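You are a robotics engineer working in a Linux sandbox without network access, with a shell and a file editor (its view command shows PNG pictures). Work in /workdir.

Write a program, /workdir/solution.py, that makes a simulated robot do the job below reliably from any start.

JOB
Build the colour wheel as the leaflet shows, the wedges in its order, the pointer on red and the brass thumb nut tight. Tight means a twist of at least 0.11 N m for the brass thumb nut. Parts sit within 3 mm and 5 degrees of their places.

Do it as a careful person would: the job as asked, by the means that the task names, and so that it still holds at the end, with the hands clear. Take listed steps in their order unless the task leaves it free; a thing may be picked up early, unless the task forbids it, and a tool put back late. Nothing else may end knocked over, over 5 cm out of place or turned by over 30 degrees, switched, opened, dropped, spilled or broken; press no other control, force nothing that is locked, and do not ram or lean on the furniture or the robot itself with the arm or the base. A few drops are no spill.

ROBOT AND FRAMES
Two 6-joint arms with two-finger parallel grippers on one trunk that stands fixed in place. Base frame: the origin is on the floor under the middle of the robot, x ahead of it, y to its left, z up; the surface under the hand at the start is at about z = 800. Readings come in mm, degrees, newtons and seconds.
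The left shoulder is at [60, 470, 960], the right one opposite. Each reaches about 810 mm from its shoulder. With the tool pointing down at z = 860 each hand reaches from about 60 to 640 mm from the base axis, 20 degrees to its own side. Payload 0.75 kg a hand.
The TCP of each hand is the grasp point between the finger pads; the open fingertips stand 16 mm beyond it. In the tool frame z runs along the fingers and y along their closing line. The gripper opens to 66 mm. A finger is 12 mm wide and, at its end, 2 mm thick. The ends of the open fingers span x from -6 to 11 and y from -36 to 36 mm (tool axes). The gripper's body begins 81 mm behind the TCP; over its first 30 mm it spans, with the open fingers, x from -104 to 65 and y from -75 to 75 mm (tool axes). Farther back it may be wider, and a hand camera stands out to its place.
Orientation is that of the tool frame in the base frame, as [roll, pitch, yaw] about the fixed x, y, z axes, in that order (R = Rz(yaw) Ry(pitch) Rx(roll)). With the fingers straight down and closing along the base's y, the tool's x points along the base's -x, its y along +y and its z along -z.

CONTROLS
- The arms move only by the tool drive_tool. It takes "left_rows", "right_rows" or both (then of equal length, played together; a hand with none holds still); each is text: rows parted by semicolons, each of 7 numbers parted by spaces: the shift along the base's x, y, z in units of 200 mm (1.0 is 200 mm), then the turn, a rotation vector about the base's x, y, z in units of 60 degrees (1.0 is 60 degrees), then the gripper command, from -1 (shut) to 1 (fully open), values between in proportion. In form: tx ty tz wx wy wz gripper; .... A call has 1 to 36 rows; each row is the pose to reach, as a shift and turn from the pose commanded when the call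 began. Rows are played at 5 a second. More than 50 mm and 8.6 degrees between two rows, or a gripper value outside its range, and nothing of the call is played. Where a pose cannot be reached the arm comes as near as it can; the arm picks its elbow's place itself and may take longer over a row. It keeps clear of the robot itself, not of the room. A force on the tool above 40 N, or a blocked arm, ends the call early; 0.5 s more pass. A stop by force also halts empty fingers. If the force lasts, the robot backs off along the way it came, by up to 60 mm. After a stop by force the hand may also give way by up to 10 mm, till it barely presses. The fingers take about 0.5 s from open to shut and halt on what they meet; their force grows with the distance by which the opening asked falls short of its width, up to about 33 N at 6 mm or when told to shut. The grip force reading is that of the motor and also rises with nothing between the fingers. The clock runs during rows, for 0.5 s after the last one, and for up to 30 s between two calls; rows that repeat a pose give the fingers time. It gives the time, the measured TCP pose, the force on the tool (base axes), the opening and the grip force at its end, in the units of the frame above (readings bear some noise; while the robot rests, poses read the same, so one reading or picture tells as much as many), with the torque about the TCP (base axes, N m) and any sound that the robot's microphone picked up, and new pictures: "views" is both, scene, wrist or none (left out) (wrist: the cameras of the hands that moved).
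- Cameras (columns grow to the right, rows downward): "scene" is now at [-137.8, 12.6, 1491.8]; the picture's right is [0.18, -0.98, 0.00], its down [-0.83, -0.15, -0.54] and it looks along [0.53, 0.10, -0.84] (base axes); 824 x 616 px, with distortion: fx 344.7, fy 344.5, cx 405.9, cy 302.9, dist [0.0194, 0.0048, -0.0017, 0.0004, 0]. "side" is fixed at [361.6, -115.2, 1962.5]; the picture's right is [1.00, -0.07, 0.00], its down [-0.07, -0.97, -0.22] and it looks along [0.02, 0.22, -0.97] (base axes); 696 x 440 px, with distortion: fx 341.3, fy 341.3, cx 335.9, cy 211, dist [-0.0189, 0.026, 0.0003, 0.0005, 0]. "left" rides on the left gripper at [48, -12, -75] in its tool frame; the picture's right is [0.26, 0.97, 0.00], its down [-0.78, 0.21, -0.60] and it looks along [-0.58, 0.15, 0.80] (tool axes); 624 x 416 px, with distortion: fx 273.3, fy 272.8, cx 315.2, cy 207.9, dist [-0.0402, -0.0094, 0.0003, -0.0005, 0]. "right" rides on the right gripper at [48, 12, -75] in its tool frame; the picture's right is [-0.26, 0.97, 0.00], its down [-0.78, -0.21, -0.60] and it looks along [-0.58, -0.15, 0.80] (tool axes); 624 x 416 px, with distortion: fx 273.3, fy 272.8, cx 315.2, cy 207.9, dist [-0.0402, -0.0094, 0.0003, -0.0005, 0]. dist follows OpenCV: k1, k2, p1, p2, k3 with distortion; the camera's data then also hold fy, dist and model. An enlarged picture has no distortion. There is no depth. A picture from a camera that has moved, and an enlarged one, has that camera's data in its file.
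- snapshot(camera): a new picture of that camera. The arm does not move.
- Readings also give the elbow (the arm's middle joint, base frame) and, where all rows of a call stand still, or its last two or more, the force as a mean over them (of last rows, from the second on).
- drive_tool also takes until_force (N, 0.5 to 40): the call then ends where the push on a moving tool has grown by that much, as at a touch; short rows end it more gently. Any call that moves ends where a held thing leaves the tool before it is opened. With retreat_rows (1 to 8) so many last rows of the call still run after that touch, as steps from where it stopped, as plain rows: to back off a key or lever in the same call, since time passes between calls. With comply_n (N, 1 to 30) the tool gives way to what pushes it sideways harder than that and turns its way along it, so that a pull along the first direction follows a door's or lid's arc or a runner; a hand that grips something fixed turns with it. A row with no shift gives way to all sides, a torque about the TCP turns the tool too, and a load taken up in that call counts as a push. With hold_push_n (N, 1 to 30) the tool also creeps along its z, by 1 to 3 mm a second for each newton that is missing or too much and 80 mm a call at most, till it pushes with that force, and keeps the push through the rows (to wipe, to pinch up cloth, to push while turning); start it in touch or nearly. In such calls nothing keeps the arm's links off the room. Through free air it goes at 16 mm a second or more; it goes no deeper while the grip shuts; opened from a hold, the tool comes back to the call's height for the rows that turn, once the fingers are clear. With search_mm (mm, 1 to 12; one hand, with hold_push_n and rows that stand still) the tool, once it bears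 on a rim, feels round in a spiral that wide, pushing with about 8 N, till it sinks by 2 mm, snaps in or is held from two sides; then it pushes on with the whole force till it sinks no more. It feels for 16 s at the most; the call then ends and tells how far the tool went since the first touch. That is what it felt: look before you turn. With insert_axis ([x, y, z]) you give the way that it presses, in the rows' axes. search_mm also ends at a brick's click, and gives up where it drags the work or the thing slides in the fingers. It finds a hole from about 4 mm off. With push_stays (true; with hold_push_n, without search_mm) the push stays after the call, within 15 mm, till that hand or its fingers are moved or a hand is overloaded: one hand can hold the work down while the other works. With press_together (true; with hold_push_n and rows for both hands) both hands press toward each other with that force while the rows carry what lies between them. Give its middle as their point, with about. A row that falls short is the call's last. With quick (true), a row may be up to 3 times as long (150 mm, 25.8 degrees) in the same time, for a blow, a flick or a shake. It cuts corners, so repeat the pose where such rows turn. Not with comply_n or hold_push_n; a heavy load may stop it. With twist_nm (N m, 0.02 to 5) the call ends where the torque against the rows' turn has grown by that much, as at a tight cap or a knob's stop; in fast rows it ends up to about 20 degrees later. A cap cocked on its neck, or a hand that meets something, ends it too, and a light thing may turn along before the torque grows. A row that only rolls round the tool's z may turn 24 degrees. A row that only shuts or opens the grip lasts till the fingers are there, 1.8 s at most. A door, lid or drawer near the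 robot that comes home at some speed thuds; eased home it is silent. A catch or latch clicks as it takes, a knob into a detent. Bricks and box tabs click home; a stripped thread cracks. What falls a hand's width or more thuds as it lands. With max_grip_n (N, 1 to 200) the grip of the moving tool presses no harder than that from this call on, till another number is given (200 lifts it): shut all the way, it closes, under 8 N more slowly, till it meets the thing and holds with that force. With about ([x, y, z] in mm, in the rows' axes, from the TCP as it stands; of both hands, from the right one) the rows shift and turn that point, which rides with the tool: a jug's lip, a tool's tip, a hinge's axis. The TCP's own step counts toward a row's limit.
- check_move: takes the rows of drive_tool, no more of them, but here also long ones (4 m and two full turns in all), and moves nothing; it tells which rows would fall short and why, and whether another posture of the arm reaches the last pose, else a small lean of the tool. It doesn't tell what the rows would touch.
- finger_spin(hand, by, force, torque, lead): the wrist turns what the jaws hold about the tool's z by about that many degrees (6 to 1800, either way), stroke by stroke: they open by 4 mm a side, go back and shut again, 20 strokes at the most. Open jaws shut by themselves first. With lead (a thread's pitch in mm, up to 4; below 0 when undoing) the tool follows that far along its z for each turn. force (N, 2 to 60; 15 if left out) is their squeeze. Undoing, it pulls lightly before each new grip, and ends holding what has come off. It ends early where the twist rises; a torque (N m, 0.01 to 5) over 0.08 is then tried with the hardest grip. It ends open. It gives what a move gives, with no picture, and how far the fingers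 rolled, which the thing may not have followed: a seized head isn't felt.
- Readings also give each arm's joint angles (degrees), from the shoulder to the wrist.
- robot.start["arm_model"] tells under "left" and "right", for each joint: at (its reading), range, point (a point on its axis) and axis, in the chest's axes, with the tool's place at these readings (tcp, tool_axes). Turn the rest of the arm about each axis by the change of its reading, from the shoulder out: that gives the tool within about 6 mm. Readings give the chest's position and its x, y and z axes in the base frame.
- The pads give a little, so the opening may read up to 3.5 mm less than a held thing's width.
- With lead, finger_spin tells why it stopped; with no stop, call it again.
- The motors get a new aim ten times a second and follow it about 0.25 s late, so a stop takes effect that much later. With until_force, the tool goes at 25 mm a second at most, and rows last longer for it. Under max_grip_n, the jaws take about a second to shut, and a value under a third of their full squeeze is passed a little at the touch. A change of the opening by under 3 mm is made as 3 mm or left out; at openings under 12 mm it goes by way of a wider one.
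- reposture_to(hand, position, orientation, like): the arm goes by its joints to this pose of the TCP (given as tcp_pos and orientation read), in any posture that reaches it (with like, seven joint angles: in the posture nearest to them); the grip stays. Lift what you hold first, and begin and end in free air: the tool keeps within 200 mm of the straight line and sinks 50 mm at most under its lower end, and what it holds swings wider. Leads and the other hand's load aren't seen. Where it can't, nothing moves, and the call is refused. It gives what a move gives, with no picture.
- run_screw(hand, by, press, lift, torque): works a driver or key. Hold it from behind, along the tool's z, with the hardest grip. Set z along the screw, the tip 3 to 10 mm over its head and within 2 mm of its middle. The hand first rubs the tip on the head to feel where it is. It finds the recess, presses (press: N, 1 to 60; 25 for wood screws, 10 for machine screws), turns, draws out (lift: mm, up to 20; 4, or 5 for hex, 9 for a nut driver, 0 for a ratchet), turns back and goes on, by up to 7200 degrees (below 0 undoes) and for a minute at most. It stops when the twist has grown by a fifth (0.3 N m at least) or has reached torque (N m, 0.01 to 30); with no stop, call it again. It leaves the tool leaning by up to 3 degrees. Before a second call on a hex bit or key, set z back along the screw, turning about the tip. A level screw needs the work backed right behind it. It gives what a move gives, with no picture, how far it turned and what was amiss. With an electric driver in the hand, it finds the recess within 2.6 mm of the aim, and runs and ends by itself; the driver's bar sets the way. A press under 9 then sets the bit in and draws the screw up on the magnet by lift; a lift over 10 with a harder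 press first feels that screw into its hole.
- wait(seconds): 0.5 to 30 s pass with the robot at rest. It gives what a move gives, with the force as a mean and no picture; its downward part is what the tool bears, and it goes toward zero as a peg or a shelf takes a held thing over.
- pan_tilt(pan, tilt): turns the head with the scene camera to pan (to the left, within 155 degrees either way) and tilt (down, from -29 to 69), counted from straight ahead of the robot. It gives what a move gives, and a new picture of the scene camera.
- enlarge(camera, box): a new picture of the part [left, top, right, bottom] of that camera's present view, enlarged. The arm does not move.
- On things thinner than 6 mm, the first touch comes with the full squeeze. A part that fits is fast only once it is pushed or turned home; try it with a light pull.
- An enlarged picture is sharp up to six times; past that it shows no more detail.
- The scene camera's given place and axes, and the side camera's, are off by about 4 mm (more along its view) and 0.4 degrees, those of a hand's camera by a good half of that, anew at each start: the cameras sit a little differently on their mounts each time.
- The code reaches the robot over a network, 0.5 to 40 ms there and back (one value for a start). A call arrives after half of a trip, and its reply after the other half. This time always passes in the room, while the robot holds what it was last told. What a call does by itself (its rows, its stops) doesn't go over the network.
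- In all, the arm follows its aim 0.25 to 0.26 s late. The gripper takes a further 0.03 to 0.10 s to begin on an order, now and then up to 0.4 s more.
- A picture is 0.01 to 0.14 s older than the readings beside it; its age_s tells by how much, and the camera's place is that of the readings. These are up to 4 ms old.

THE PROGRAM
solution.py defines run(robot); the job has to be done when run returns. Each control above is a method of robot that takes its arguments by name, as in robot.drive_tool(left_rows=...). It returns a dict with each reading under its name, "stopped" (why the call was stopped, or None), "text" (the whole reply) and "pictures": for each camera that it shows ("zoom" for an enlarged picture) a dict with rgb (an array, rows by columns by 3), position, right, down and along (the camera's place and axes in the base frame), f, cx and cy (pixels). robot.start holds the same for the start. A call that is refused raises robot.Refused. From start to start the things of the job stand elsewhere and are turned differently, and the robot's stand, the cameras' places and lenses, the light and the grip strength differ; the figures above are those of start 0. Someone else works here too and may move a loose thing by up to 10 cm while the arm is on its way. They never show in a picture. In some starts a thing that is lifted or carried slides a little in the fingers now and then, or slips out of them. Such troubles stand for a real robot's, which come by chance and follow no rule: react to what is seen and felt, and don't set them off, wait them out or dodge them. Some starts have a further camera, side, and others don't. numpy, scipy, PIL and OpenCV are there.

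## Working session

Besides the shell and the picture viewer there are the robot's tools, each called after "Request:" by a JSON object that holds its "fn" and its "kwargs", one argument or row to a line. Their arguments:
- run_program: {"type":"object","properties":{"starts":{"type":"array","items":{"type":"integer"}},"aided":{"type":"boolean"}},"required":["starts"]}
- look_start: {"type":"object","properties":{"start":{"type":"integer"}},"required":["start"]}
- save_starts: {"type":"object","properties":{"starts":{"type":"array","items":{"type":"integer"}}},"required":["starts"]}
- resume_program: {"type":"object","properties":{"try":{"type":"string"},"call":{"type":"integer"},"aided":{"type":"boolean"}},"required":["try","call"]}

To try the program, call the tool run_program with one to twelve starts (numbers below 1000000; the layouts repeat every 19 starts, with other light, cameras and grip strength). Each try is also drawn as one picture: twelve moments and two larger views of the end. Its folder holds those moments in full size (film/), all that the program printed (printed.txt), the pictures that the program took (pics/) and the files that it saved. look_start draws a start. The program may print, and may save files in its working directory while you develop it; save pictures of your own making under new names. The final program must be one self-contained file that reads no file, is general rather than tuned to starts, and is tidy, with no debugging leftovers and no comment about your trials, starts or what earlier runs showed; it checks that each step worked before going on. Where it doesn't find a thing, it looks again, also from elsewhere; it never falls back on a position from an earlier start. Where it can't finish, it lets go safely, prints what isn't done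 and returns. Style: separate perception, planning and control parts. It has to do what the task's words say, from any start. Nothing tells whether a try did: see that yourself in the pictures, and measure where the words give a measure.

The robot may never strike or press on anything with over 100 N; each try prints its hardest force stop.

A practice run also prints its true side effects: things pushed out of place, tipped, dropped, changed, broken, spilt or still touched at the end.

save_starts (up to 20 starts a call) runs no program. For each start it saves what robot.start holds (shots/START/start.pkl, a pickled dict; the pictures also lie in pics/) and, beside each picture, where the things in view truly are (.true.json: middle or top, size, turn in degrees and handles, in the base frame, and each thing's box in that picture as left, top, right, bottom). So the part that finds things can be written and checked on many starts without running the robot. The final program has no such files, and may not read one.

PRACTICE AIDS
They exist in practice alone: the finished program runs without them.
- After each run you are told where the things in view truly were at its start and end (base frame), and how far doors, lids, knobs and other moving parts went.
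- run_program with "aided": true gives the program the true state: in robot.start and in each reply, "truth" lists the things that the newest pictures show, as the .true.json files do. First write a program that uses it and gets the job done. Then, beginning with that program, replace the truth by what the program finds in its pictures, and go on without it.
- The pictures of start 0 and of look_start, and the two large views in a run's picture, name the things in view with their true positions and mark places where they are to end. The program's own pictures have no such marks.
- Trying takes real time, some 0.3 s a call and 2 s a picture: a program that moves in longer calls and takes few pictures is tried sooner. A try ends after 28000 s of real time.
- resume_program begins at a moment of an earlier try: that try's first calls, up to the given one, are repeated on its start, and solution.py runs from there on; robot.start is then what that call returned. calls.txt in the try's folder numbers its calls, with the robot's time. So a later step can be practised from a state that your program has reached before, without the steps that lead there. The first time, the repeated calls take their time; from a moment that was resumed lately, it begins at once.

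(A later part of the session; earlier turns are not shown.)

```bash
cd /workdir/runs/023_start13; cut -c1-150 log.txt | grep -v -e '^survey' -e neighbour -e '^board' -e 'SEAT [roygh]' -e 'SEAT [tb]' -e 'SEAT p[iuo]' -e ' wheel ' -e CHECKP| sed -n '79,170p'
```

```text
92 sighting nut 0.60 [646.6 216.  802.7] 166
== plan nut None inf  seat
93 sighting nut 0.54 [627.2 210.7 822.2] 93
94 sighting nut 0.40 [769.7 170.8 809.4] 10
95 sighting nut 0.34 [743.1 531.3 809.2] 48
96 sighting nut 0.36 [ 433.3 -124.8  861.7] 93
97 sighting nut 0.20 [ 614.1 -430.7  815. ] 139
98 sighting nut 0.52 [632.9 218.1 821.3] 28
99 sighting nut 0.51 [631.7 225.  821.5] 23
100 sighting nut 0.34 [467.9 -41.1 844.1] 96
101 sighting nut 0.70 [628.9 197.7 822.3] 78
== plan nut left 14.0 take lean 22 gap 46 spot [441.2  72.5 823.1] tilt 60
102 part nut 0.27/0.27 [635.9 218.7 821.1] tilt 136.9 [ 7.  21.  -1.2] [147.2  37.5 -80.8]
103 sighting nut 0.01 [525.5 686.8 804.5] 49
104 sighting nut 0.11 [762.2 474.8 810.2] 51
105 sighting nut 0.43 [ 763.2 -455.1  814.7] 51
106 sighting nut 0.53 [ 446.6 -137.3  848.9] 66
107 sighting nut 0.28 [ 729.3 -573.6  805.5] 23
108 sighting nut 0.41 [ 786.6 -463.9  817. ] 135
TROUBLE the nut is not to be found within reach
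== plan nut left 10.2 take lean 27 gap 46 spot [436.7  51.2 822.5] tilt 30
120 part nut 0.54/0.54 [643.5 221.9 814.5] tilt 91.9 [5.6 8.3 2.1] [ 3.5 -0.6  3.6]
121 part nut 0.51/0.51 [640.2 219.8 811.4] tilt 90.5 [-3.3 -2.  -3.1] [ 2.7  0.8 -1.1]
   at [ 0.8 -0.4  2.3] [-0.1 -0.3 -0. ] F [-15.9, 8.3, 3.9]
   shut 26.7 28.0 33.2
122 held 0.45/0.55 36 [ 5.1  0.6 10.5] [1.3 0.6 1.1] [0.2 1.4 0.5] gap 26.7
== plan nut left 7.2  spot [436.7  51.2 822.5] tilt 30
== plan nut right 5.9 take lean 21 gap 46 seat
123 part nut 0.61/0.61 [429.4  49.9 812.5] tilt 1.5 [-7.3 -1.3 -7.5] [ -1.7   0.1 -90. ]
124 part nut 0.48/0.48 [429.9  50.5 811.7] tilt 1.3 [ 0.4  0.6 -0.8] [ -1.4  -0.9 -90. ]
TROUBLE the nut is no longer where it was
== plan nut right 6.3 take lean 24 gap 35 seat
136 part nut 0.59/0.60 [431.7  50.1 814. ] tilt 0.9 [2.2 0.2 1.4] [ -0.2  -0.7 -90. ]
137 part nut 0.51/0.58 [432.1  49.7 813.7] tilt 177.9 [ 0.4 -0.3 -0.2] [-165.5   67.8   -0.9]
   at [-0.7  8.5 25.2] [ 1.8 -1.1  0.4] F [-7.7, -13.4, 2.4]
   shut 27.0 28.0 33.1
138 held 0.46/0.46 33 [ 7.8 -0.2 10.9] [ 5.  -0.2  0.3] [ 0.3  2.4 -0.1] gap 27.0
== plan nut right 2.2  seat
139 held 0.46/0.46 33 [ 7.8 -0.3 11.2] [ 0.1 -0.   0.4] [ 0.5  0.1 -0.3] gap 26.7
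140 tray r 0.67 229 [-5.4  0.7 -3.9] [0.3 0.8 0.7] t 1132.1
   at [ 0.2 -0.2 -1. ] [-0.2 -0.   0. ] F [5.3, 3.7, -4.1]
141 held 0.47/0.47 33 [ 7.8 -0.3 11.2] [0. 0. 0.] [-0.1  0.1  0.1] gap 26.7
142 tray r 0.68 226 [ 0.6 -0.2 -0.5] [0.2 0.8 1. ] t 1137.5
   at [ 0.5 -0.3  0.3] [ 0.1  0.1 -0. ] F [-18.2, -12.5, -2.6]
   at [-0.3 -0.6 -0.7] [-0.1  0.  -0.1] F [4.8, 3.2, 3.4]
143 tray r 0.57 264 [2.5 0.4 3.1] [-0.5 -1.4 -1.1] t 1165.3
144 tray r 0.58 268 [-0.  -0.8  0.1] [ 0.5 -0.1 -0.9] t 1167.0
145 SEAT nut 0.86/0.86 off 1.2 [ 0.  -0.4 -3.9] [ 0.1 -0.9 16.1]
   at [-0.6  0.2 -0.8] [-0.1  0.4  0.4] F [6.3, 5.6, -4.3]
   nut start q6 -155 lean 5.9 Tw -0.02 Fz 0.0 gap 27.3 [491.  -59.9 885.2]
      q6 -155.4 [('col', [489.0, -55.0, 843.0], -104.0, 0), ('whi', [505.0, -59.0, 857.0], -104.0, 0), ('bra', [489.0, -55.0, 873.0], 55.0, 179)]
   nut end q6 154 lean 5.7 Tw 0.02 Fz 0.5 gap 27.3 [491.5 -60.8 884. ]
      q6 154.3 [('col', [489.0, -55.0, 843.0], -104.0, 0), ('whi', [505.0, -59.0, 857.0], -104.0, 0), ('bra', [489.0, -55.0, 871.0], 105.0, 175)]
146 tray r 0.64 258 [1.  0.2 0.3] [0.4 0.3 1. ] t 1187.4
147 SEAT nut 0.85/0.85 off 1.8 [ 0.4 -1.1 -3.4] [ 0.6  0.2 15.1]
   at [-0.2 -0.3 -1.1] [ 0.1 -0.1  0.1] F [2.6, 2.7, 3.5]
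   nut start q6 -155 lean 5.9 Tw -0.01 Fz 9.9 gap 27.0 [491.1 -60.  881.2]
      q6 -155.1 [('col', [489.0, -55.0, 843.0], -104.0, 0), ('whi', [505.0, -59.0, 857.0], -104.0, 0), ('bra', [489.0, -55.0, 871.0], 104.0, 178)]
148 tray r 0.64 253 [-0.7  0.2  0.3] [ 0.2 -0.2  0. ] t 1197.8
149 SEAT nut 0.84/0.84 off 1.5 [-0.1 -1.2 -3.7] [ 0.5 -0.2 15.1]
   at [0.8 0.5 1.6] [-0.3 -0.1 -0.3] F [-17.1, -17.9, -2.3]
   nut start q6 -155 lean 6.1 Tw 0.01 Fz 10.0 gap 27.0 [492.2 -59.3 881.4]
      q6 -154.6 [('col', [489.0, -55.0, 843.0], -104.0, 0), ('whi', [505.0, -59.0, 857.0], -104.0, 0), ('bra', [489.0, -55.0, 871.0], 101.0, 179)]
150 tray r 0.62 243 [0.1 0.2 0.9] [ 0.2 -0.1  0.1] t 1211.5
151 SEAT nut 0.90/0.90 off 1.4 [ 0.1 -0.7 -3.5] [ 0.1 -0.9 15. ]
   at [-0.2  0.1  0.3] [-0.   0.2  0.1] F [-3.3, -3.0, -5.2]
   nut start q6 -155 lean 6.0 Tw 0.01 Fz 4.0 gap 26.7 [491.3 -59.5 883.8]
      q6 -155.2 [('col', [489.0, -55.0, 843.0], -104.0, 0), ('whi', [505.0, -58.0, 857.0], -104.0, 0), ('bra', [489.0, -54.0, 871.0], 100.0, 178)]
   nut end q6 154 lean 5.7 Tw -0.03 Fz 4.7 gap 26.7 [491.9 -60.3 883.4]
      q6 154.3 [('col', [489.0, -55.0, 843.0], -104.0, 0), ('whi', [505.0, -58.0, 857.0], -104.0, 0), ('bra', [489.0, -55.0, 871.0], 148.0, 174)]
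152 tray r 0.63 246 [ 0.1 -0.2  0.1] [ 0.4  0.4 -0.2] t 1228.8
153 SEAT nut 0.84/0.84 off 2.1 [ 0.8 -0.5 -3.5] [ 0.4  0.2 15.2]
   at [ 0.2 -0.7 -0. ] [ 0.2  0.1 -0.4] F [19.6, 19.9, 0.3]
   nut start q6 -155 lean 6.5 Tw -0.00 Fz 9.7 gap 27.3 [491.  -59.9 882.9]
      q6 -154.9 [('col', [489.0, -55.0, 843.0], -104.0, 0), ('whi', [505.0, -58.0, 857.0], -104.0, 0), ('bra', [489.0, -54.0, 871.0], 146.0, 179)]
154 tray r 0.62 238 [-0.2 -0.   0.1] [ 0.2 -0.2  0.1] t 1238.4
155 SEAT nut 0.73/0.73 off 2.1 [ 0.3 -1.6 -3.7] [ 0.6 -0.3 15.1]
   at [-0.  -0.3 -1.1] [-0.6  0.1  0.3] F [-14.9, -15.6, -3.0]
   nut start q6 -155 lean 5.7 Tw -0.01 Fz 0.3 gap 27.3 [491.  -59.9 881. ]
      q6 -155.3 [('col', [489.0, -55.0, 843.0], -104.0, 0), ('whi', [505.0, -58.0, 857.0], -104.0, 0), ('bra', [489.0, -55.0, 871.0], 147.0, 179)]
156 tray r 0.63 247 [0.1 0.1 0.3] [ 0.2 -0.1 -0. ] t 1250.6
157 SEAT nut 0.79/0.79 off 1.9 [ 0.3 -1.6 -3.5] [ 0.7 -0.4 15.2]
   at [0.6 0.  1.1] [-0.1 -0.  -0.1] F [19.2, 19.4, 1.3]
   nut start q6 -155 lean 5.9 Tw -0.00 Fz 0.8 gap 27.0 [490.9 -60.6 882.6]
      q6 -155.0 [('col', [489.0, -55.0, 843.0], -104.0, 0), ('whi', [505.0, -58.0, 857.0], -104.0, 0), ('bra', [489.0, -55.0, 871.0], 149.0, 178)]
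158 tray r 0.64 247 [-0.3  0.  -0.1] [0.2 0.1 0. ] t 1259.6
159 SEAT nut 0.80/0.80 off 2.1 [ 0.5 -1.3 -3.7] [ 0.7 -0.2 15.2]
   at [-0.2  0.3  0.6] [-0.   0.   0.1] F [21.1, 20.1, 0.3]
   nut start q6 -155 lean 6.2 Tw 0.01 Fz 9.4 gap 27.0 [490.7 -59.7 883.9]
      q6 -155.1 [('col', [489.0, -55.0, 843.0], -104.0, 0), ('whi', [505.0, -58.0, 857.0], -104.0, 0), ('bra', [489.0, -54.0, 871.0], 150.0, 180)]
   nut end q6 155 lean 5.8 Tw -0.09 Fz 6.5 gap 26.7 [490.6 -61.7 883.6]
      q6 154.6 [('col', [488.0, -55.0, 843.0], -104.0, 0), ('whi', [503.0, -59.0, 857.0], -105.0, 0), ('bra', [488.0, -56.0, 871.0], -154.0, 174)]
```

```bash
cd /workdir/dev; ls; wc -l a_geom.py b_shapes.py c_track.py d_find.py e_hand.py e_hand2.py k_kin.py p_plan.py q_arm.py r_job.py dbg.py z_run.py y0.py; cat build.sh; cat dbg.py; cat y0.py; cat z_run.py
```

```text
a_geom.py
armdata.pkl
b19.sh
b_shapes.py
build.sh
c_track.py
d_find.py
dbg.py
e1.py
e2.py
e3.py
e4.py
e5.py
e_hand.py
e_hand2.py
ed.py
k_kin.py
k_kin_old.py
lib.py
meas.py
mont.py
o0.pkl
o1.pkl
old
p_plan.py
q_arm.py
r0.txt
r1.txt
r_job.py
ref0.pkl
ref1.pkl
s1.py
t1.py
t10.py
t11.py
t12.py
t13.py
t14.py
t15.py
t16.py
t17.py
t18.py
t19.py
t2.py
t20.py
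t21.py
t22.py
t23.py
t24.py
t25.py
t26.py
t27.py
t28.py
t29.py
t3.py
t30.py
t4.py
t5.py
t6.py
t7.py
t8.py
t9.py
x0.py
x1.py
x10.py
x11.py
x2.py
x3.py
x4.py
x5.py
x6.py
x7.py
x8.py
x9.py
xx.py
y0.py
z_run.py
   116 a_geom.py
   273 b_shapes.py
   271 c_track.py
   135 d_find.py
    31 e_hand.py
    97 e_hand2.py
   119 k_kin.py
   372 p_plan.py
   197 q_arm.py
   703 r_job.py
    79 dbg.py
     6 z_run.py
     6 y0.py
  2405 total
#!/bin/bash
cd /workdir/dev; cat a_geom.py b_shapes.py c_track.py d_find.py e_hand.py e_hand2.py k_kin.py p_plan.py q_arm.py r_job.py dbg.py "$@" > ../solution.py; python3 -m py_compile ../solution.py
import pickle,time,traceback
np.set_printoptions(precision=1,suppress=True,linewidth=220)
_N=[0]; _TXT=open('log.txt','w'); _CLOCK=[0]
def say(*a):
    print(*a,file=_TXT,flush=True)
def tname(part): return {'hub':'grey hub','pointer':'white pointer','nut':'brass thumb nut'}.get(part.name,part.name+' wedge')
def _save(tag,view,models,extra=None):
    _N[0]+=1; n='d%03d_%s'%(_N[0],tag); im=np.ascontiguousarray(view.raw['rgb'][:,:,::-1]).copy()
    for v,m,T,col in models:
        for _,e,px,nr in m.visible(v,T):
            for u in px: cv2.circle(im,tuple(u.round().astype(int)),1,col,-1)
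    cv2.imwrite(n+'.jpg',im)
    p=dict(view.raw); p['rgb']=cv2.imencode('.png',p['rgb'])[1]
    pickle.dump(dict(pic=p,pose=view.pose,covers=[c[1] for c in view.covers],**(extra or {})),open(n+'.pkl','wb')); return _N[0]
_vi=View.__init__
def _init(s,p): _vi(s,p); s.raw=p
View.__init__=_init
def D(a,b): d,w=difference(a,b); return '%s %s'%(d,w)
def LOG(kind,*a):
    if kind=='survey': part,m,f=a; say('survey',part.name,'%.2f'%m,f and f.pose[:3,3],f and '%.0f'%tilt_of(f.pose))
    if kind=='plan':
        part,s=a; say('== plan',part.name,s.arm and s.arm.name,'%.1f'%s.cost,'take lean %.0f gap %.0f'%(lean_of(s.take),s.gap) if s.take is not None else '','spot %s tilt %.0f'%(s.spot[:3,3],tilt_of(s.spot)) if s.spot is not None else 'seat')
    if kind=='tray':
        j,arm,v,f,cov=a; n=_save('tray',v,[(v,j.scene.wheel(cov),f.pose,(0,255,0))],dict(tray=j.scene.tray,fit=f.pose,tool=arm.tool,on={p.name:p.on_tray for p in j.scene.parts},load=j.load and j.load.name,held=j.held)); say(n,'tray',arm.name[0],'%.2f %d'%(f.support,f.count),D(f.pose,j.scene.tray),'t',arm.reply['clock'])
    if kind=='part':
        arm,v,p,m,f=a; n=_save(p.name,v,[(v,model_of(p),f.pose,(0,255,0))],dict(name=p.name,prior=p.pose,fit=f.pose)); say(n,'part',p.name,'%.2f/%.2f'%(m,f.support),f.pose[:3,3],'tilt %.1f'%tilt_of(f.pose),D(f.pose,p.pose))
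    if kind=='held':
        j,arm,v,m,f=a; n=_save('held_'+j.load.name,v,[(v,model_of(j.load),arm.tool@f.pose,(255,255,0))],dict(name=j.load.name,tool=arm.tool,prior=j.held,fit=f.pose)); say(n,'held','%.2f/%.2f %d'%(m,f.support,f.count),f.pose[:3,3],D(f.pose,j.held),'gap',arm.gap)
    if kind=='at': arm,T=a; say('   at',D(arm.tool,T),'F',arm.reply[arm.name+'_ft_force'])
    if kind=='shut': arm,w=a; say('   shut',arm.gap,w,arm.reply[arm.name+'_grip_force'])
    if kind=='snap':
        j,arm,tag=a; v=arm.look(); cov=[(j.load.solid,arm.tool@j.held)]; f=track_tray(v,j.scene,cov); m,h=track_held(v,j.load,arm.tool,j.held,False)
        rel=inverse(f.pose@j.load.seat)@arm.tool@h.pose
        n=_save(tag,v,[(v,j.scene.wheel(cov),f.pose,(0,255,0)),(v,model_of(j.load),arm.tool@h.pose,(255,255,0))],dict(name=j.load.name,tray=f.pose,tool=arm.tool,held=h.pose,on={p.name:p.on_tray for p in j.scene.parts})); say(n,tag,'rel',D(rel,np.eye(4)),'traymove',(f.pose-j.scene.tray)[:3,3],'%.2f %.2f'%(f.support,m),'F',arm.reply[arm.name+'_ft_force'])
    if kind=='seat':
        v,sc,p,tray,cov,m,f,off=a; n=_save('seat_'+p.name,v,[(v,model_of(p,cov),f.pose,(0,255,0))],dict(name=p.name,tray=tray,fit=f.pose,on={p.name:p.on_tray for p in sc.parts})); say(n,'SEAT',p.name,'%.2f/%.2f'%(m,f.support),'off %.1f'%off,D(inverse(tray@p.seat)@f.pose,np.eye(4)))
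    if kind=='wheel':
        j,v,f=a; n=_save('wheel',v,[(v,j.scene.wheel(),f.pose,(0,255,0))],dict(fit=f.pose,on={p.name:p.on_tray for p in j.scene.parts})); say(n,'wheel %.2f %d'%(f.support,f.count),f.pose[:3,3],'yaw %.1f'%yaw_of(f.pose))
    if kind=='sighting':
        v,p,m,f=a; n=_save('sight_'+p.name,v,[(v,model_of(p),f.pose,(0,255,0))] if f else [],dict(name=p.name)); say(n,'sighting',p.name,'%.2f'%m,f and f.pose[:3,3],f and '%.0f'%tilt_of(f.pose))
    if kind=='pic':
        arm,tag=a; say(_save(tag,arm.look(),[]),tag)
    if kind=='step':
        j,s=a; checkpoint(j,s.__name__)
    if kind=='trouble': say('TROUBLE',a[0])
    if kind=='twist':
        arm,r=a; say('   twist %.3f %.3f'%tuple(r),'lag %.2f'%(arm.kin.solve(arm.aim)-arm.kin.solve(arm.read))[5],'Fz',arm.reply[arm.name+'_ft_force'][2],'gap',arm.gap,arm.tool[:3,3])
    if kind=='nut':
        arm,tag=a; r=arm.reply; h=arm.name; say('   nut',tag,'q6 %.0f lean %.1f Tw %.2f Fz %.1f gap %.1f'%(arm.kin.solve(arm.read)[5],lean_of(arm.tool),arm.read[:3,2]@r[h+'_torque'],r[h+'_ft_force'][2],arm.gap),arm.tool[:3,3])
    if kind=='say': say(*a)
class Spy:
    def __init__(s,robot,n=0): s._r=robot; s.n=n; s.start=robot.start; s.Refused=robot.Refused
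    def __getattr__(s,name):
        f=getattr(s._r,name)
        def g(**k):
            r=f(**k); s.n+=1
            for key in r:
                if 'sound' in key or 'heard' in key: say('   SOUND',s.n,name,r[key])
            if r.get('stopped'): say('   STOP',s.n,name,r['stopped'])
            return r
        return g
def checkpoint(job,tag=''):
    st=dict(more=[dict(takes=p.takes,set_downs=p.set_downs) for p in job.scene.parts],parts=[(p.pose,p.on_tray) for p in job.scene.parts],tray=job.scene.tray,board=job.scene.board,busy=job.busy and job.busy.name,load=job.load and job.load.name,held=job.held,cal=[a.name for a in job.calibrated],
      extra={k:v for k,v in job.__dict__.items() if k not in('robot','scene','arms','busy','load','held','calibrated','hub','pointer','nut')},
      arms=[{**{k:v for k,v in a.__dict__.items() if k not in('robot','kin','lens','reply')},'kin':a.kin.__dict__,'lens':{**a.lens.raw,'rgb':a.lens.raw['rgb'].shape},'reply':{k:v for k,v in a.reply.items() if k!='pictures'}} for a in job.arms])
    pickle.dump(st,open('ck_%d.pkl'%job.robot.n,'wb')); say('CHECKPOINT',job.robot.n,tag,'t',max(a.reply['clock'] for a in job.arms),'cpu %.0f'%time.process_time())
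def restore(robot,run,n):
    import glob
    st=pickle.load(open(glob.glob('/workdir/runs/%s/ck_%d.pkl'%(run,n))[0],'rb')); job=Job.__new__(Job); job.robot=Spy(robot,n); job.scene=Scene(); job.arms=[]
    for p,(a,b) in zip(job.scene.parts,st['parts']): p.pose,p.on_tray=a,b
    [p.__dict__.update(x) for p,x in zip(job.scene.parts,st.get('more',[]))]; job.scene.tray,job.scene.board=st['tray'],st['board']; job.__dict__.update(st['extra']); job.hub,job.pointer,job.nut=job.scene.parts[-3:]
    for d in st['arms']:
        a=Arm.__new__(Arm); k=Kinematics.__new__(Kinematics); k.__dict__.update(d['kin']); a.__dict__.update(d); a.kin=k; a.lens=View({**d['lens'],'rgb':np.zeros(d['lens']['rgb'],np.uint8)}); a.robot=job.robot; job.arms.append(a)
    job.calibrated=[a for a in job.arms if a.name in st['cal']]
    job.busy={a.name:a for a in job.arms}.get(st['busy']); job.load={p.name:p for p in job.scene.parts}.get(st['load']); job.held=st['held']; return job
def finish(job):
    try: job.build()
    except Exception: say(traceback.format_exc()); print('CRASH'); job.troubled=True
    job.leave(); print('undone',job.undone()); say('END undone',job.undone(),'cpu %.0f'%time.process_time())
def run(robot):
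    job=Job(Spy(robot)); finish(job)
    if LEAFLET:
        p=robot.pan_tilt(pan=0,tilt=35)['pictures']['scene']; h=View(p); x,y=job.scene.board[:2,3]
        cv2.imwrite('leaflet.jpg',job.zoom(h,np.array([x+480,y,960.]),(40,330,170)).raw['rgb'][:,:,::-1])
LEAFLET=True
def run(robot):
    job = Job(robot)
    job.build()
    job.leave()
    undone = job.undone()
    print("Not done: " + "; ".join(undone) + "." if undone else "The colour wheel is built.")
```

```bash
cd /workdir/dev; cat r_job.py | head -520
```

```text
# =============================================================================
# Control: going to look
# =============================================================================

class Station:
    """The robot at the bench: moves one arm at a time, and keeps the scene up to date."""

    def __init__(self, robot):
        self.robot = robot
        self.scene = Scene()
        self.arms = [Arm(robot, "left"), Arm(robot, "right")]
        self.busy = None
        self.load = self.held = None
        self.calibrated = []

    def travel(self, arm, goal):
        if self.busy is not arm:
            self.park()
        self.busy = arm
        points = [apply(finger, FINGER.corners) for finger in finger_poses(np.eye(4), arm.gap)]
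        points.append(BODY.corners)
        if self.load:
            points.append(apply(self.held, self.load.solid.corners))
        obstacles = [] if self.scene.tray is None else self.scene.obstacles(but=self.load)
        goal = arm.kin.within_reach(goal, 9.0)
        arm.follow(route(arm.kin, arm.tool, goal, np.vstack(points), obstacles), 30.0)

    def park(self):
        """Take the working arm out of the way of the head and the other arm."""
        if self.busy:
            self.travel(self.busy, shift(260, 520 * self.busy.side, 1090) @ DOWN)
        if not self.load:
            self.busy = None

    def nearest_arm(self, point):
        return min(self.arms, key=lambda arm: np.linalg.norm(arm.kin.shoulder - point))

    def look_from_above(self, arm, point, height):
        toward = bearing(point - arm.kin.shoulder)
        self.travel(arm, shift(point - height / 2 * heading(toward) + height * UP) @ turn_z(toward) @ DOWN)
        return arm.look()

    # --- with the head ------------------------------------------------------

    def look_ahead(self, pan=0):
        self.park()
        return View(self.robot.pan_tilt(pan=pan, tilt=50)["pictures"]["scene"])

    def zoom(self, head, middle, half_size):
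        corners = [middle + np.multiply(half_size, signs) for signs in itertools.product((-1, 1), repeat=3)]
        return View(self.robot.enlarge(camera="scene", box=head.box(corners))["pictures"]["zoom"])

    def tray_guesses(self, head):
        if self.scene.tray is not None:
            yield self.scene.tray
        yield detect_tray(head)
        if self.scene.tray is not None:
            view = self.zoom(head, self.scene.tray[:3, 3], (220, 220, 0))
            yield fit_flat(view, self.scene.wheel(), self.scene.tray, 120, range(-40, 41, 5)).pose

    def find_tray(self):
        """Find the tray with the head; gives the whole view, a close one and the tray's pose in it."""
        wheel = self.scene.wheel()
        for pan in (0, 20, -20):
            head, best = self.look_ahead(pan), (None, Fit(None))
            for guess in self.tray_guesses(head):
                view = self.zoom(head, guess[:3, 3] + 15 * UP, (115, 115, 15))
                fit = fit_flat(view, wheel, guess, 20, range(-15, 16, 3))
                fit = fit_flat(view, wheel, turned_by_colours(view, self.scene, fit.pose), 4, (0,))
                LOG("wheel", self, view, fit)
                best = max(best, (view, fit), key=lambda found: found[1].support)
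                if fit.support > 0.66:
                    break
            view, fit = best
            if fit.support > 0.5:
                self.note_tray(flattened(fit.pose, BOARD_Z + PLATE))
                return head, view, fit.pose
        raise Trouble("the base is not to be seen")

    def note_tray(self, tray):
        """The hands are calibrated on the tray, which holds only if it has stayed in its place."""
        move, rotvec = difference(tray, tray if self.scene.tray is None else self.scene.tray)
        moved = np.linalg.norm(move) > 4.0 or np.linalg.norm(rotvec) > 2.0
        for arm in self.arms:
            arm.kin.revert() if moved else arm.kin.confirm()
        self.scene.tray, self.calibrated = tray, [] if moved else self.calibrated

    def survey(self):
        """Find the tray and the board with the head; gives the head's view."""
        scene = self.scene
        head = self.find_tray()[0]
        guess = scene.board
        if guess is None:
            guess = scene.board = shift(*scene.tray[:2, 3], BOARD_Z - BOARD_SIZE[2] / 2)
        view = self.zoom(head, guess[:3, 3], (190, 490, 0))
        board = Model([(None, BOARD, np.eye(4))], [(TRAY, scene.tray)])
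        fit = fit_flat(view, board, guess, 105, (-2, 0, 2))
        LOG("say", "board", fit.pose[:3, 3], yaw_of(fit.pose), fit.support)
        if fit.support > 0.45:
            scene.board = flattened(fit.pose, guess[2, 3])
        return head

    def survey_parts(self, head):
        """Find the loose parts with the head, unless they still show where they were seen before."""
        scene = self.scene
        views = [self.zoom(head, apply(scene.board, [20, 270 * side, 0]), (160, 210, 0)) for side in (1, -1)]
        for part in scene.parts:
            if part.on_tray is None and part is not self.load:
                merit, fit = max((detect(view, part, scene) for view in views), key=lambda found: found[0])
                LOG("survey", part, merit, fit)
                if merit > 0.55 and (part.pose is None or merit > 0.15 + max(
                        best_fit(view, part, [part.pose], 12, [9, 9, 5, 4, 4, 4])[0] for view in views)):
                    part.pose = fit.pose

    # --- with a hand --------------------------------------------------------

    def find_camera(self, arm):
        """Find how the hand's camera sits, from its view of the fingers against the bare bench."""
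        best = 0.0
        for x, y in ((-40, 540), (0, 470), (-40, 600)):
            self.travel(arm, shift(self.scene.board[0, 3] + x, y * arm.side, 900) @ DOWN)
            mount, score = find_mount([arm.look()], arm.given_mount, arm.gap)
            LOG("say", "mount", score, (mount - arm.given_mount)[:3, 3])
            if score > best:
                arm.mount, best = mount, score
            if score > 0.42:
                return

    def calibrate(self, arm):
        """Find where the hand truly is, from a view of the whole tray."""
        if arm not in self.calibrated:
            self.see_tray(arm, self.look_from_above(arm, self.scene.tray[:3, 3], 120), windows=(25,))
            self.calibrated.append(arm)

    def see_tray(self, arm, view, covers=(), windows=(8, 20)):
        covers = list(covers) + ([(self.load.solid, arm.tool @ self.held)] if self.load else [])
        for window in windows:
            fit = track_tray(view, self.scene, covers, window)
            LOG("tray", self, arm, view, fit, covers)
            if fit.support > 0.48 and fit.count >= 25:
                arm.kin.calibrate(arm.read, self.scene.tray @ inverse(fit.pose) @ arm.tool)
                if arm.kin.is_plausible():
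                    return arm.place(view)
                break
        arm.kin.revert()
        self.calibrated = []
        raise Trouble("the base is not where it was")

    def keep_up_with_tray(self, arm):
        """Where the hand has not moved, what has changed in its picture is the tray's place."""
        view = arm.look()
        fit = follow_tray(view, self.scene)
        LOG("tray", self, arm, view, fit, [])
        if fit.support < 0.42:
            raise Trouble("the base is not where it was")
        self.scene.tray = flattened(fit.pose, self.scene.tray[2, 3])

    def see_part(self, arm, part, window):
        """Look at a loose part; gives how it differs from what was believed, or None."""
        view = arm.look(part.pose[:3, 3] if part.solid is NUT else None, window + 18)
        covers = [(TRAY, self.scene.tray)] * self.scene.over_tray(part)
        merit, fit = track_part(view, part, part.pose, window, covers)
        LOG("part", arm, view, part, merit, fit)
        if merit < 0.5:
            return None
        moved = same_way_round(part, fit.pose, part.pose) @ inverse(part.pose)
        part.pose = moved @ part.pose
        return moved

    def see_neighbours(self, arm, part, offset):
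        """Look at the loose parts around one; those out of sight are taken to be off as it was."""
        near = [other for other in self.scene.parts if other is not part and other.on_tray is None
                and other.pose is not None and np.linalg.norm((other.pose - part.pose)[:3, 3]) < 115]
        view = arm.look() if near else None
        for other in near:
            merit, fit = track_part(view, other, shift(offset) @ other.pose, 14.0)
            LOG("say", "  neighbour", other.name, round(merit, 2), (fit.pose - other.pose)[:3, 3], offset)
            other.pose = fit.pose if merit > 0.62 else shift(offset) @ other.pose

    def see_load(self, arm, view=None, search=False):
        if view is None or self.load.solid is NUT:
            view = arm.look((arm.tool @ self.held)[:3, 3] if self.load.solid is NUT else None, 24)
        merit, fit = track_held(view, self.load, arm.tool, self.held, search)
        LOG("held", self, arm, view, merit, fit)
        if merit > 0.35:
            self.held = fit.pose
        return merit > 0.35

    def lookouts(self, near):
        """Pictures in which a missing part may show: from nearby, from the head, from all over."""
        if self.busy and np.linalg.norm(self.busy.tool[:2, 3] - near[:2]) < 150:
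            yield self.busy.look()
            yield self.look_from_above(self.busy, near, 140)
        middles = [apply(self.scene.board, [30, y, 10]) for y in (-520, -260, 0, 260, 520)]
        middles.sort(key=lambda middle: np.linalg.norm(middle - near))
        head = self.look_ahead()
        for middle in middles:
            yield self.zoom(head, middle, (190, 180, 0))
        for middle in middles:
            for aside in (-65, 65):
                yield self.look_from_above(self.nearest_arm(middle), middle + [0, aside, 0], 150)

    def sightings(self, part):
        """Poses at which a part may be, the likeliest first."""
        near = (self.scene.board if part.pose is None else part.pose)[:3, 3]
        if part.pose is not None:
            yield part.pose
        for view in self.lookouts(near):
            merit, fit = detect(view, part, self.scene)
            if merit < 0.72:
                merit, fit = max((merit, fit), detect(view, part, self.scene, thorough=True),
                                 key=lambda found: found[0])
            LOG("sighting", view, part, merit, fit)
            if merit > 0.55:
                yield fit.pose


# =============================================================================
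# Control: the job
# =============================================================================

MOST_STEPS = 110
MOST_PICKS = 12
MOST_STROKES = 18
POINTER_PLAY = 2.8
ENGAGED = 8.0
RUNNING_GRIP = 16
STROKE = 310.0
TIGHT_READING = 0.22


class Job(Station):
    """Builds the wheel step by step, choosing each step from what has been seen."""

    def __init__(self, robot):
        super().__init__(robot)
        self.hub, self.pointer, self.nut = self.scene.parts[-3:]
        self.picks = {part.name: 0 for part in self.scene.parts}
        self.ready = self.inspected = self.tight = self.troubled = False
        self.home = None

    def next_step(self):
        missing = [part for part in self.scene.parts if part.on_tray is None]
        if self.troubled:
            return self.recover
        if not self.ready:
            return self.get_ready
        if self.load:
            return self.place
        if self.pointer_askew():
            return self.align_pointer
        if missing and (missing[0] is not self.hub or self.inspected):
            if missing[0] is self.hub and self.home is None:
                return self.draw_near
            return lambda: self.pick(missing[0])
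        if not missing and not self.tight:
            return self.tighten
        return None if self.inspected else self.inspect

    def build(self):
        for _ in range(MOST_STEPS):
            step = self.next_step()
            if step is None or max(self.picks.values()) > MOST_PICKS:
                return
            LOG("step", self, step)
            try:
                step()
            except (Trouble, self.robot.Refused) as trouble:
                print(f"Trying again: {trouble}")
                LOG("trouble", trouble)
                self.troubled = True

    def undone(self):
        jobs = [f"put on the {part.name}" for part in self.scene.parts if part.on_tray is None]
        jobs += ["turn the pointer to red"] * self.pointer_askew()
        jobs += ["tighten the nut"] * (not self.tight)
        return jobs or ["check the wheel"] * (not self.inspected)

    def pointer_askew(self):
        place = self.pointer.on_tray
        return place is not None and bool(abs(yaw_of(place)) > POINTER_PLAY)

    def get_ready(self):
        for arm in self.arms:
            arm.regain_aim()
            self.busy = arm
            self.park()
        self.survey()
        for arm in self.arms:
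            self.find_camera(arm)
            self.calibrate(arm)
        self.survey_parts(self.survey())
        self.ready = len(self.calibrated) == len(self.arms)

    def inspect(self):
        """Check with the head that everything on the tray is in its place."""
        _, view, tray = self.find_tray()
        self.inspected = True
        for part in self.scene.parts:
            covered = part is self.hub and self.pointer.on_tray is not None
            if part.on_tray is not None and not covered:
                place = seen_on_tray(view, self.scene, part, tray)
                self.note_place(part, self.second_look(part) if place is None else place)
                self.inspected &= part.on_tray is not None

    def second_look(self, part):
        """Look from close above before taking a part to be out of its place."""
        arm = self.nearest_arm(self.scene.pose_of(part)[:3, 3])
        self.calibrate(arm)
        view = self.look_from_above(arm, self.scene.pose_of(part)[:3, 3], 90)
        self.see_tray(arm, view)
        return seen_on_tray(view, self.scene, part, self.scene.tray, 2.0)

    def note_place(self, part, place):
        if place is None:
            print(f"The {part.name} does not sit in its place.")
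            part.pose = self.scene.pose_of(part)
        part.on_tray = place

    # --- when something has gone wrong --------------------------------------

    def get_clear(self):
        """Lift the working hand off whatever it touches, with its load if it still has that."""
        arm = self.busy
        if self.load and arm.gap < 3.0:
            self.load.pose, self.load = arm.tool @ self.held, None
            print("A part has slipped from the fingers.")
        if not self.load and arm.grip < 0 and arm.gap > 3.0:
            arm.set_gap(arm.gap + 10)
        arm.rise(35)
        if not arm.aim_known:
            arm.regain_aim()
        if not self.load:
            arm.set_gap(FULL_GAP)

    def recover(self):
        self.inspected = False
        if self.busy:
            self.get_clear()
            if self.load and not self.see_load(self.busy, search=True):
                self.shed()
        if self.ready:
            self.survey_parts(self.survey())
            if not self.load:
                self.inspect()
        self.troubled = False

    def shed(self):
        """Put down what the fingers hold, on the nearest free spot, however it lies in them."""
        arm, part = self.busy, self.load
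        spot = Planner(self.scene, self.arms, part).free_spot(arm)
        tool = arm.kin.within_reach(shift(*spot[:2], BOARD_Z + TIP_Z + 14) @ turn_z(yaw_of(arm.tool @ DOWN)) @ DOWN)
        self.travel(arm, shift(45 * UP) @ tool)
        arm.line(tool, 4.0, free=False)
        self.let_go(arm, 20, 45)

    def leave(self):
        """Let go safely and take the hands away."""
        for _ in range(3):
            try:
                if self.busy and self.troubled:
                    self.get_clear()
                if self.load:
                    self.shed()
                return self.park()
            except (Trouble, self.robot.Refused):
                self.troubled = True

    # --- picking ------------------------------------------------------------

    def close_in(self, part):
        """Bring a hand over the part and look; gives the step that takes it, or None."""
        for _ in range(3):
            step = Planner(self.scene, self.arms, part).from_rest()
            LOG("plan", part, step)
            if step.arm is None:
                return None
            if self.scene.over_tray(part):
                self.calibrate(step.arm)
            self.travel(step.arm, step.take @ shift(0, 0, -55))
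            if self.scene.over_tray(part):
                self.see_tray(step.arm, step.arm.look(), [(part.solid, part.pose)])
            before = part.pose[:3, 3]
            if self.see_part(step.arm, part, 22.0) is None:
                return None
            self.see_neighbours(step.arm, part, part.pose[:3, 3] - before)
            again = Planner(self.scene, self.arms, part).picking(step.arm, step.grasp, part.pose)
            if again.cost < step.cost + 1.5 and np.linalg.norm(difference(again.take, step.take)[1]) < 35:
                break
        return again if again.arm else None

    def pick(self, part):
        self.picks[part.name] += 1
        for part.pose in self.sightings(part):
            step = self.close_in(part)
            if step:
                return self.grasp(part, step)
        self.picks[part.name] += MOST_PICKS // 3
        raise Trouble(f"the {part.name} is not to be found within reach")

    def grasp(self, part, step):
        arm = step.arm
        arm.line(arm.kin.within_reach(step.take @ shift(0, 0, -24), 9.0))
        moved = self.see_part(arm, part, 6.0)
        if moved is None:
            raise Trouble(f"the {part.name} is no longer where it was")
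        take = shift(apply(moved, step.take[:3, 3]) - step.take[:3, 3]) @ step.take
        if step.gap < FULL_GAP - 3:
            arm.set_gap(step.gap)
        part.takes.append(take)
        arm.line(take, 5.0, free=False)
        if (take - arm.tool)[:3, 3] @ take[:3, 2] < 5.0:
            arm.settle(take, 1.2, 2)
        else:
            arm.bear(0.0)
        LOG("at", arm, take)
        arm.shut(200 if step.grasp.firm else 12)
        LOG("shut", arm, step.grasp.width)
        if not step.grasp.firm: LOG("pic", arm, "slant")
        if abs(arm.gap - step.grasp.width + 1.5) > (5 if step.grasp.firm else 14):
            arm.set_gap(step.gap)
            raise Trouble(f"the fingers missed the {part.name}")
        self.load, self.held = part, inverse(step.grasp.tool)
        on_post = np.linalg.norm((part.pose - self.scene.tray)[:2, 3]) < 10
        arm.rise(max(25, self.scene.tray[2, 3] + POST_TOP + 8 - part.solid.lowest(part.pose)) if on_post else 25)
        if not self.see_load(arm, search=True):
            raise Trouble(f"the {part.name} is not in the fingers as it should be")
        part.takes.clear()

    # --- placing ------------------------------------------------------------

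    def place(self):
        arm, part = self.busy, self.load
        step = Planner(self.scene, self.arms, part).from_hand(arm, Grasp(part.solid, inverse(self.held), arm.gap))
        LOG("plan", part, step)
        if step.arm is None:
            return self.shed()
        if step.spot is not None:
            return self.set_down(arm, step.spot)
        self.calibrate(arm)
        self.inspected = False
        {WEDGE: self.insert_wedge, NUT: self.start_nut}.get(part.solid, self.stack)(arm, step)

    def let_go(self, arm, play, height):
        arm.set_gap(arm.gap + play)
        self.load.pose, self.load = arm.tool @ self.held, None
        self.withdraw(arm, height)

    def withdraw(self, arm, height):
        arm.rise(height)
        arm.set_gap(FULL_GAP)

    def set_down(self, arm, spot):
        part, tool = self.load, spot @ inverse(self.held)
        self.travel(arm, shift(24 * UP) @ tool)
        arm.line(shift(-1.0 * UP) @ tool, 5.0, free=False)
        self.let_go(arm, 14, 35)
        part.pose, part.set_downs = levelled(spot), part.set_downs + 1
        part.pose[2, 3] += BOARD_Z - part.solid.lowest(part.pose)

    def tool_for(self, entry):
        """Where the tool is when its load is at that pose relative to its seat."""
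        return self.scene.tray @ self.load.seat @ entry @ inverse(self.held)

    def line_up(self, arm, entry, tolerance):
        """Look at the tray and the load, and bring the load to that pose relative to its seat."""
        view, before = arm.look(), self.held
        if not self.see_load(arm, view) or np.linalg.norm(difference(self.held, before)[1]) > 12:
            raise Trouble(f"the {self.load.name} has slid in the fingers")
        self.see_tray(arm, view)
        goal = self.tool_for(entry)
        if arm.kin.spare_reach(goal) < 3:
            raise Trouble(f"the {self.load.name} is not held so that it reaches its place")
        arm.line(goal, 4.0)
        arm.settle(goal, tolerance)
        LOG("at", arm, goal)

    def press_to(self, arm, entry, speed=3.0):
        """Move the load in touch with the tray; gives how far off it stays, in its seat's axes."""
        goal = self.tool_for(entry)
        arm.line(goal, speed, free=False)
        LOG("at", arm, goal)
        return ((arm.tool - goal) @ self.held)[:3, 3] @ (self.scene.tray @ self.load.seat)[:3, :3]

    def insert_wedge(self, arm, step):
        """Narrow end down into the wide part of the pocket, slide inward, then lay it flat."""
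        part, tilt = self.load, tilt_of(step.entry)
        self.travel(arm, self.tool_for(wedge_entry(tilt, ENTRY_PLAY, 32)))
        self.line_up(arm, wedge_entry(tilt, ENTRY_PLAY, 10), 1.2)
        self.line_up(arm, wedge_entry(tilt, ENTRY_PLAY, 8.5), 1.0)
        flattest = next((angle for angle in np.arange(0.0, tilt)
                         if arm.kin.spare_reach(self.tool_for(wedge_entry(angle))) > 8), tilt)
        for inward in (1.5, 3.5):
            floor = self.press_to(arm, wedge_entry(tilt, ENTRY_PLAY, -0.5))[2] - 0.5
            self.press_to(arm, wedge_entry(tilt, -inward, floor + 0.8), 2.0)
            outward, _, high = self.press_to(arm, wedge_entry(flattest, -inward, -1.0))
            if outward - inward < 1.5 and high < 7.0:
                self.let_go(arm, 9, 35)
                return self.check_seat(arm, part)
            self.press_to(arm, wedge_entry(tilt, ENTRY_PLAY, 6.0))
        raise Trouble(f"the {part.name} wedge did not go into its pocket")

    def lower_over_post(self, arm, entry, ledges):
        """Lower the load past ledges of the post, feeling round where it catches on one."""
        bottom = self.load.solid.lowest(self.load.seat)
        top = POST_TOP - bottom
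        self.travel(arm, self.tool_for(shift(0, 0, top + 18) @ entry))
        self.line_up(arm, shift(0, 0, top + 4.5) @ entry, 1.1)
        self.line_up(arm, shift(0, 0, top + 3.5) @ entry, 0.7)
        for ledge in ledges:
            below = shift(0, 0, ledge - ENGAGED - bottom)
            offsets = [np.zeros(3)] + [radius * heading(a) for radius in (1.3, 2.4) for a in range(0, 360, 60)]
            give = np.zeros(3)
            for offset in offsets:
                give = self.press_to(arm, shift(offset - give * [0.8, 0.8, 0]) @ below @ entry)
                if give[2] < 5.5:
                    break
            else:
                raise Trouble(f"the {self.load.name} caught on the post")
```

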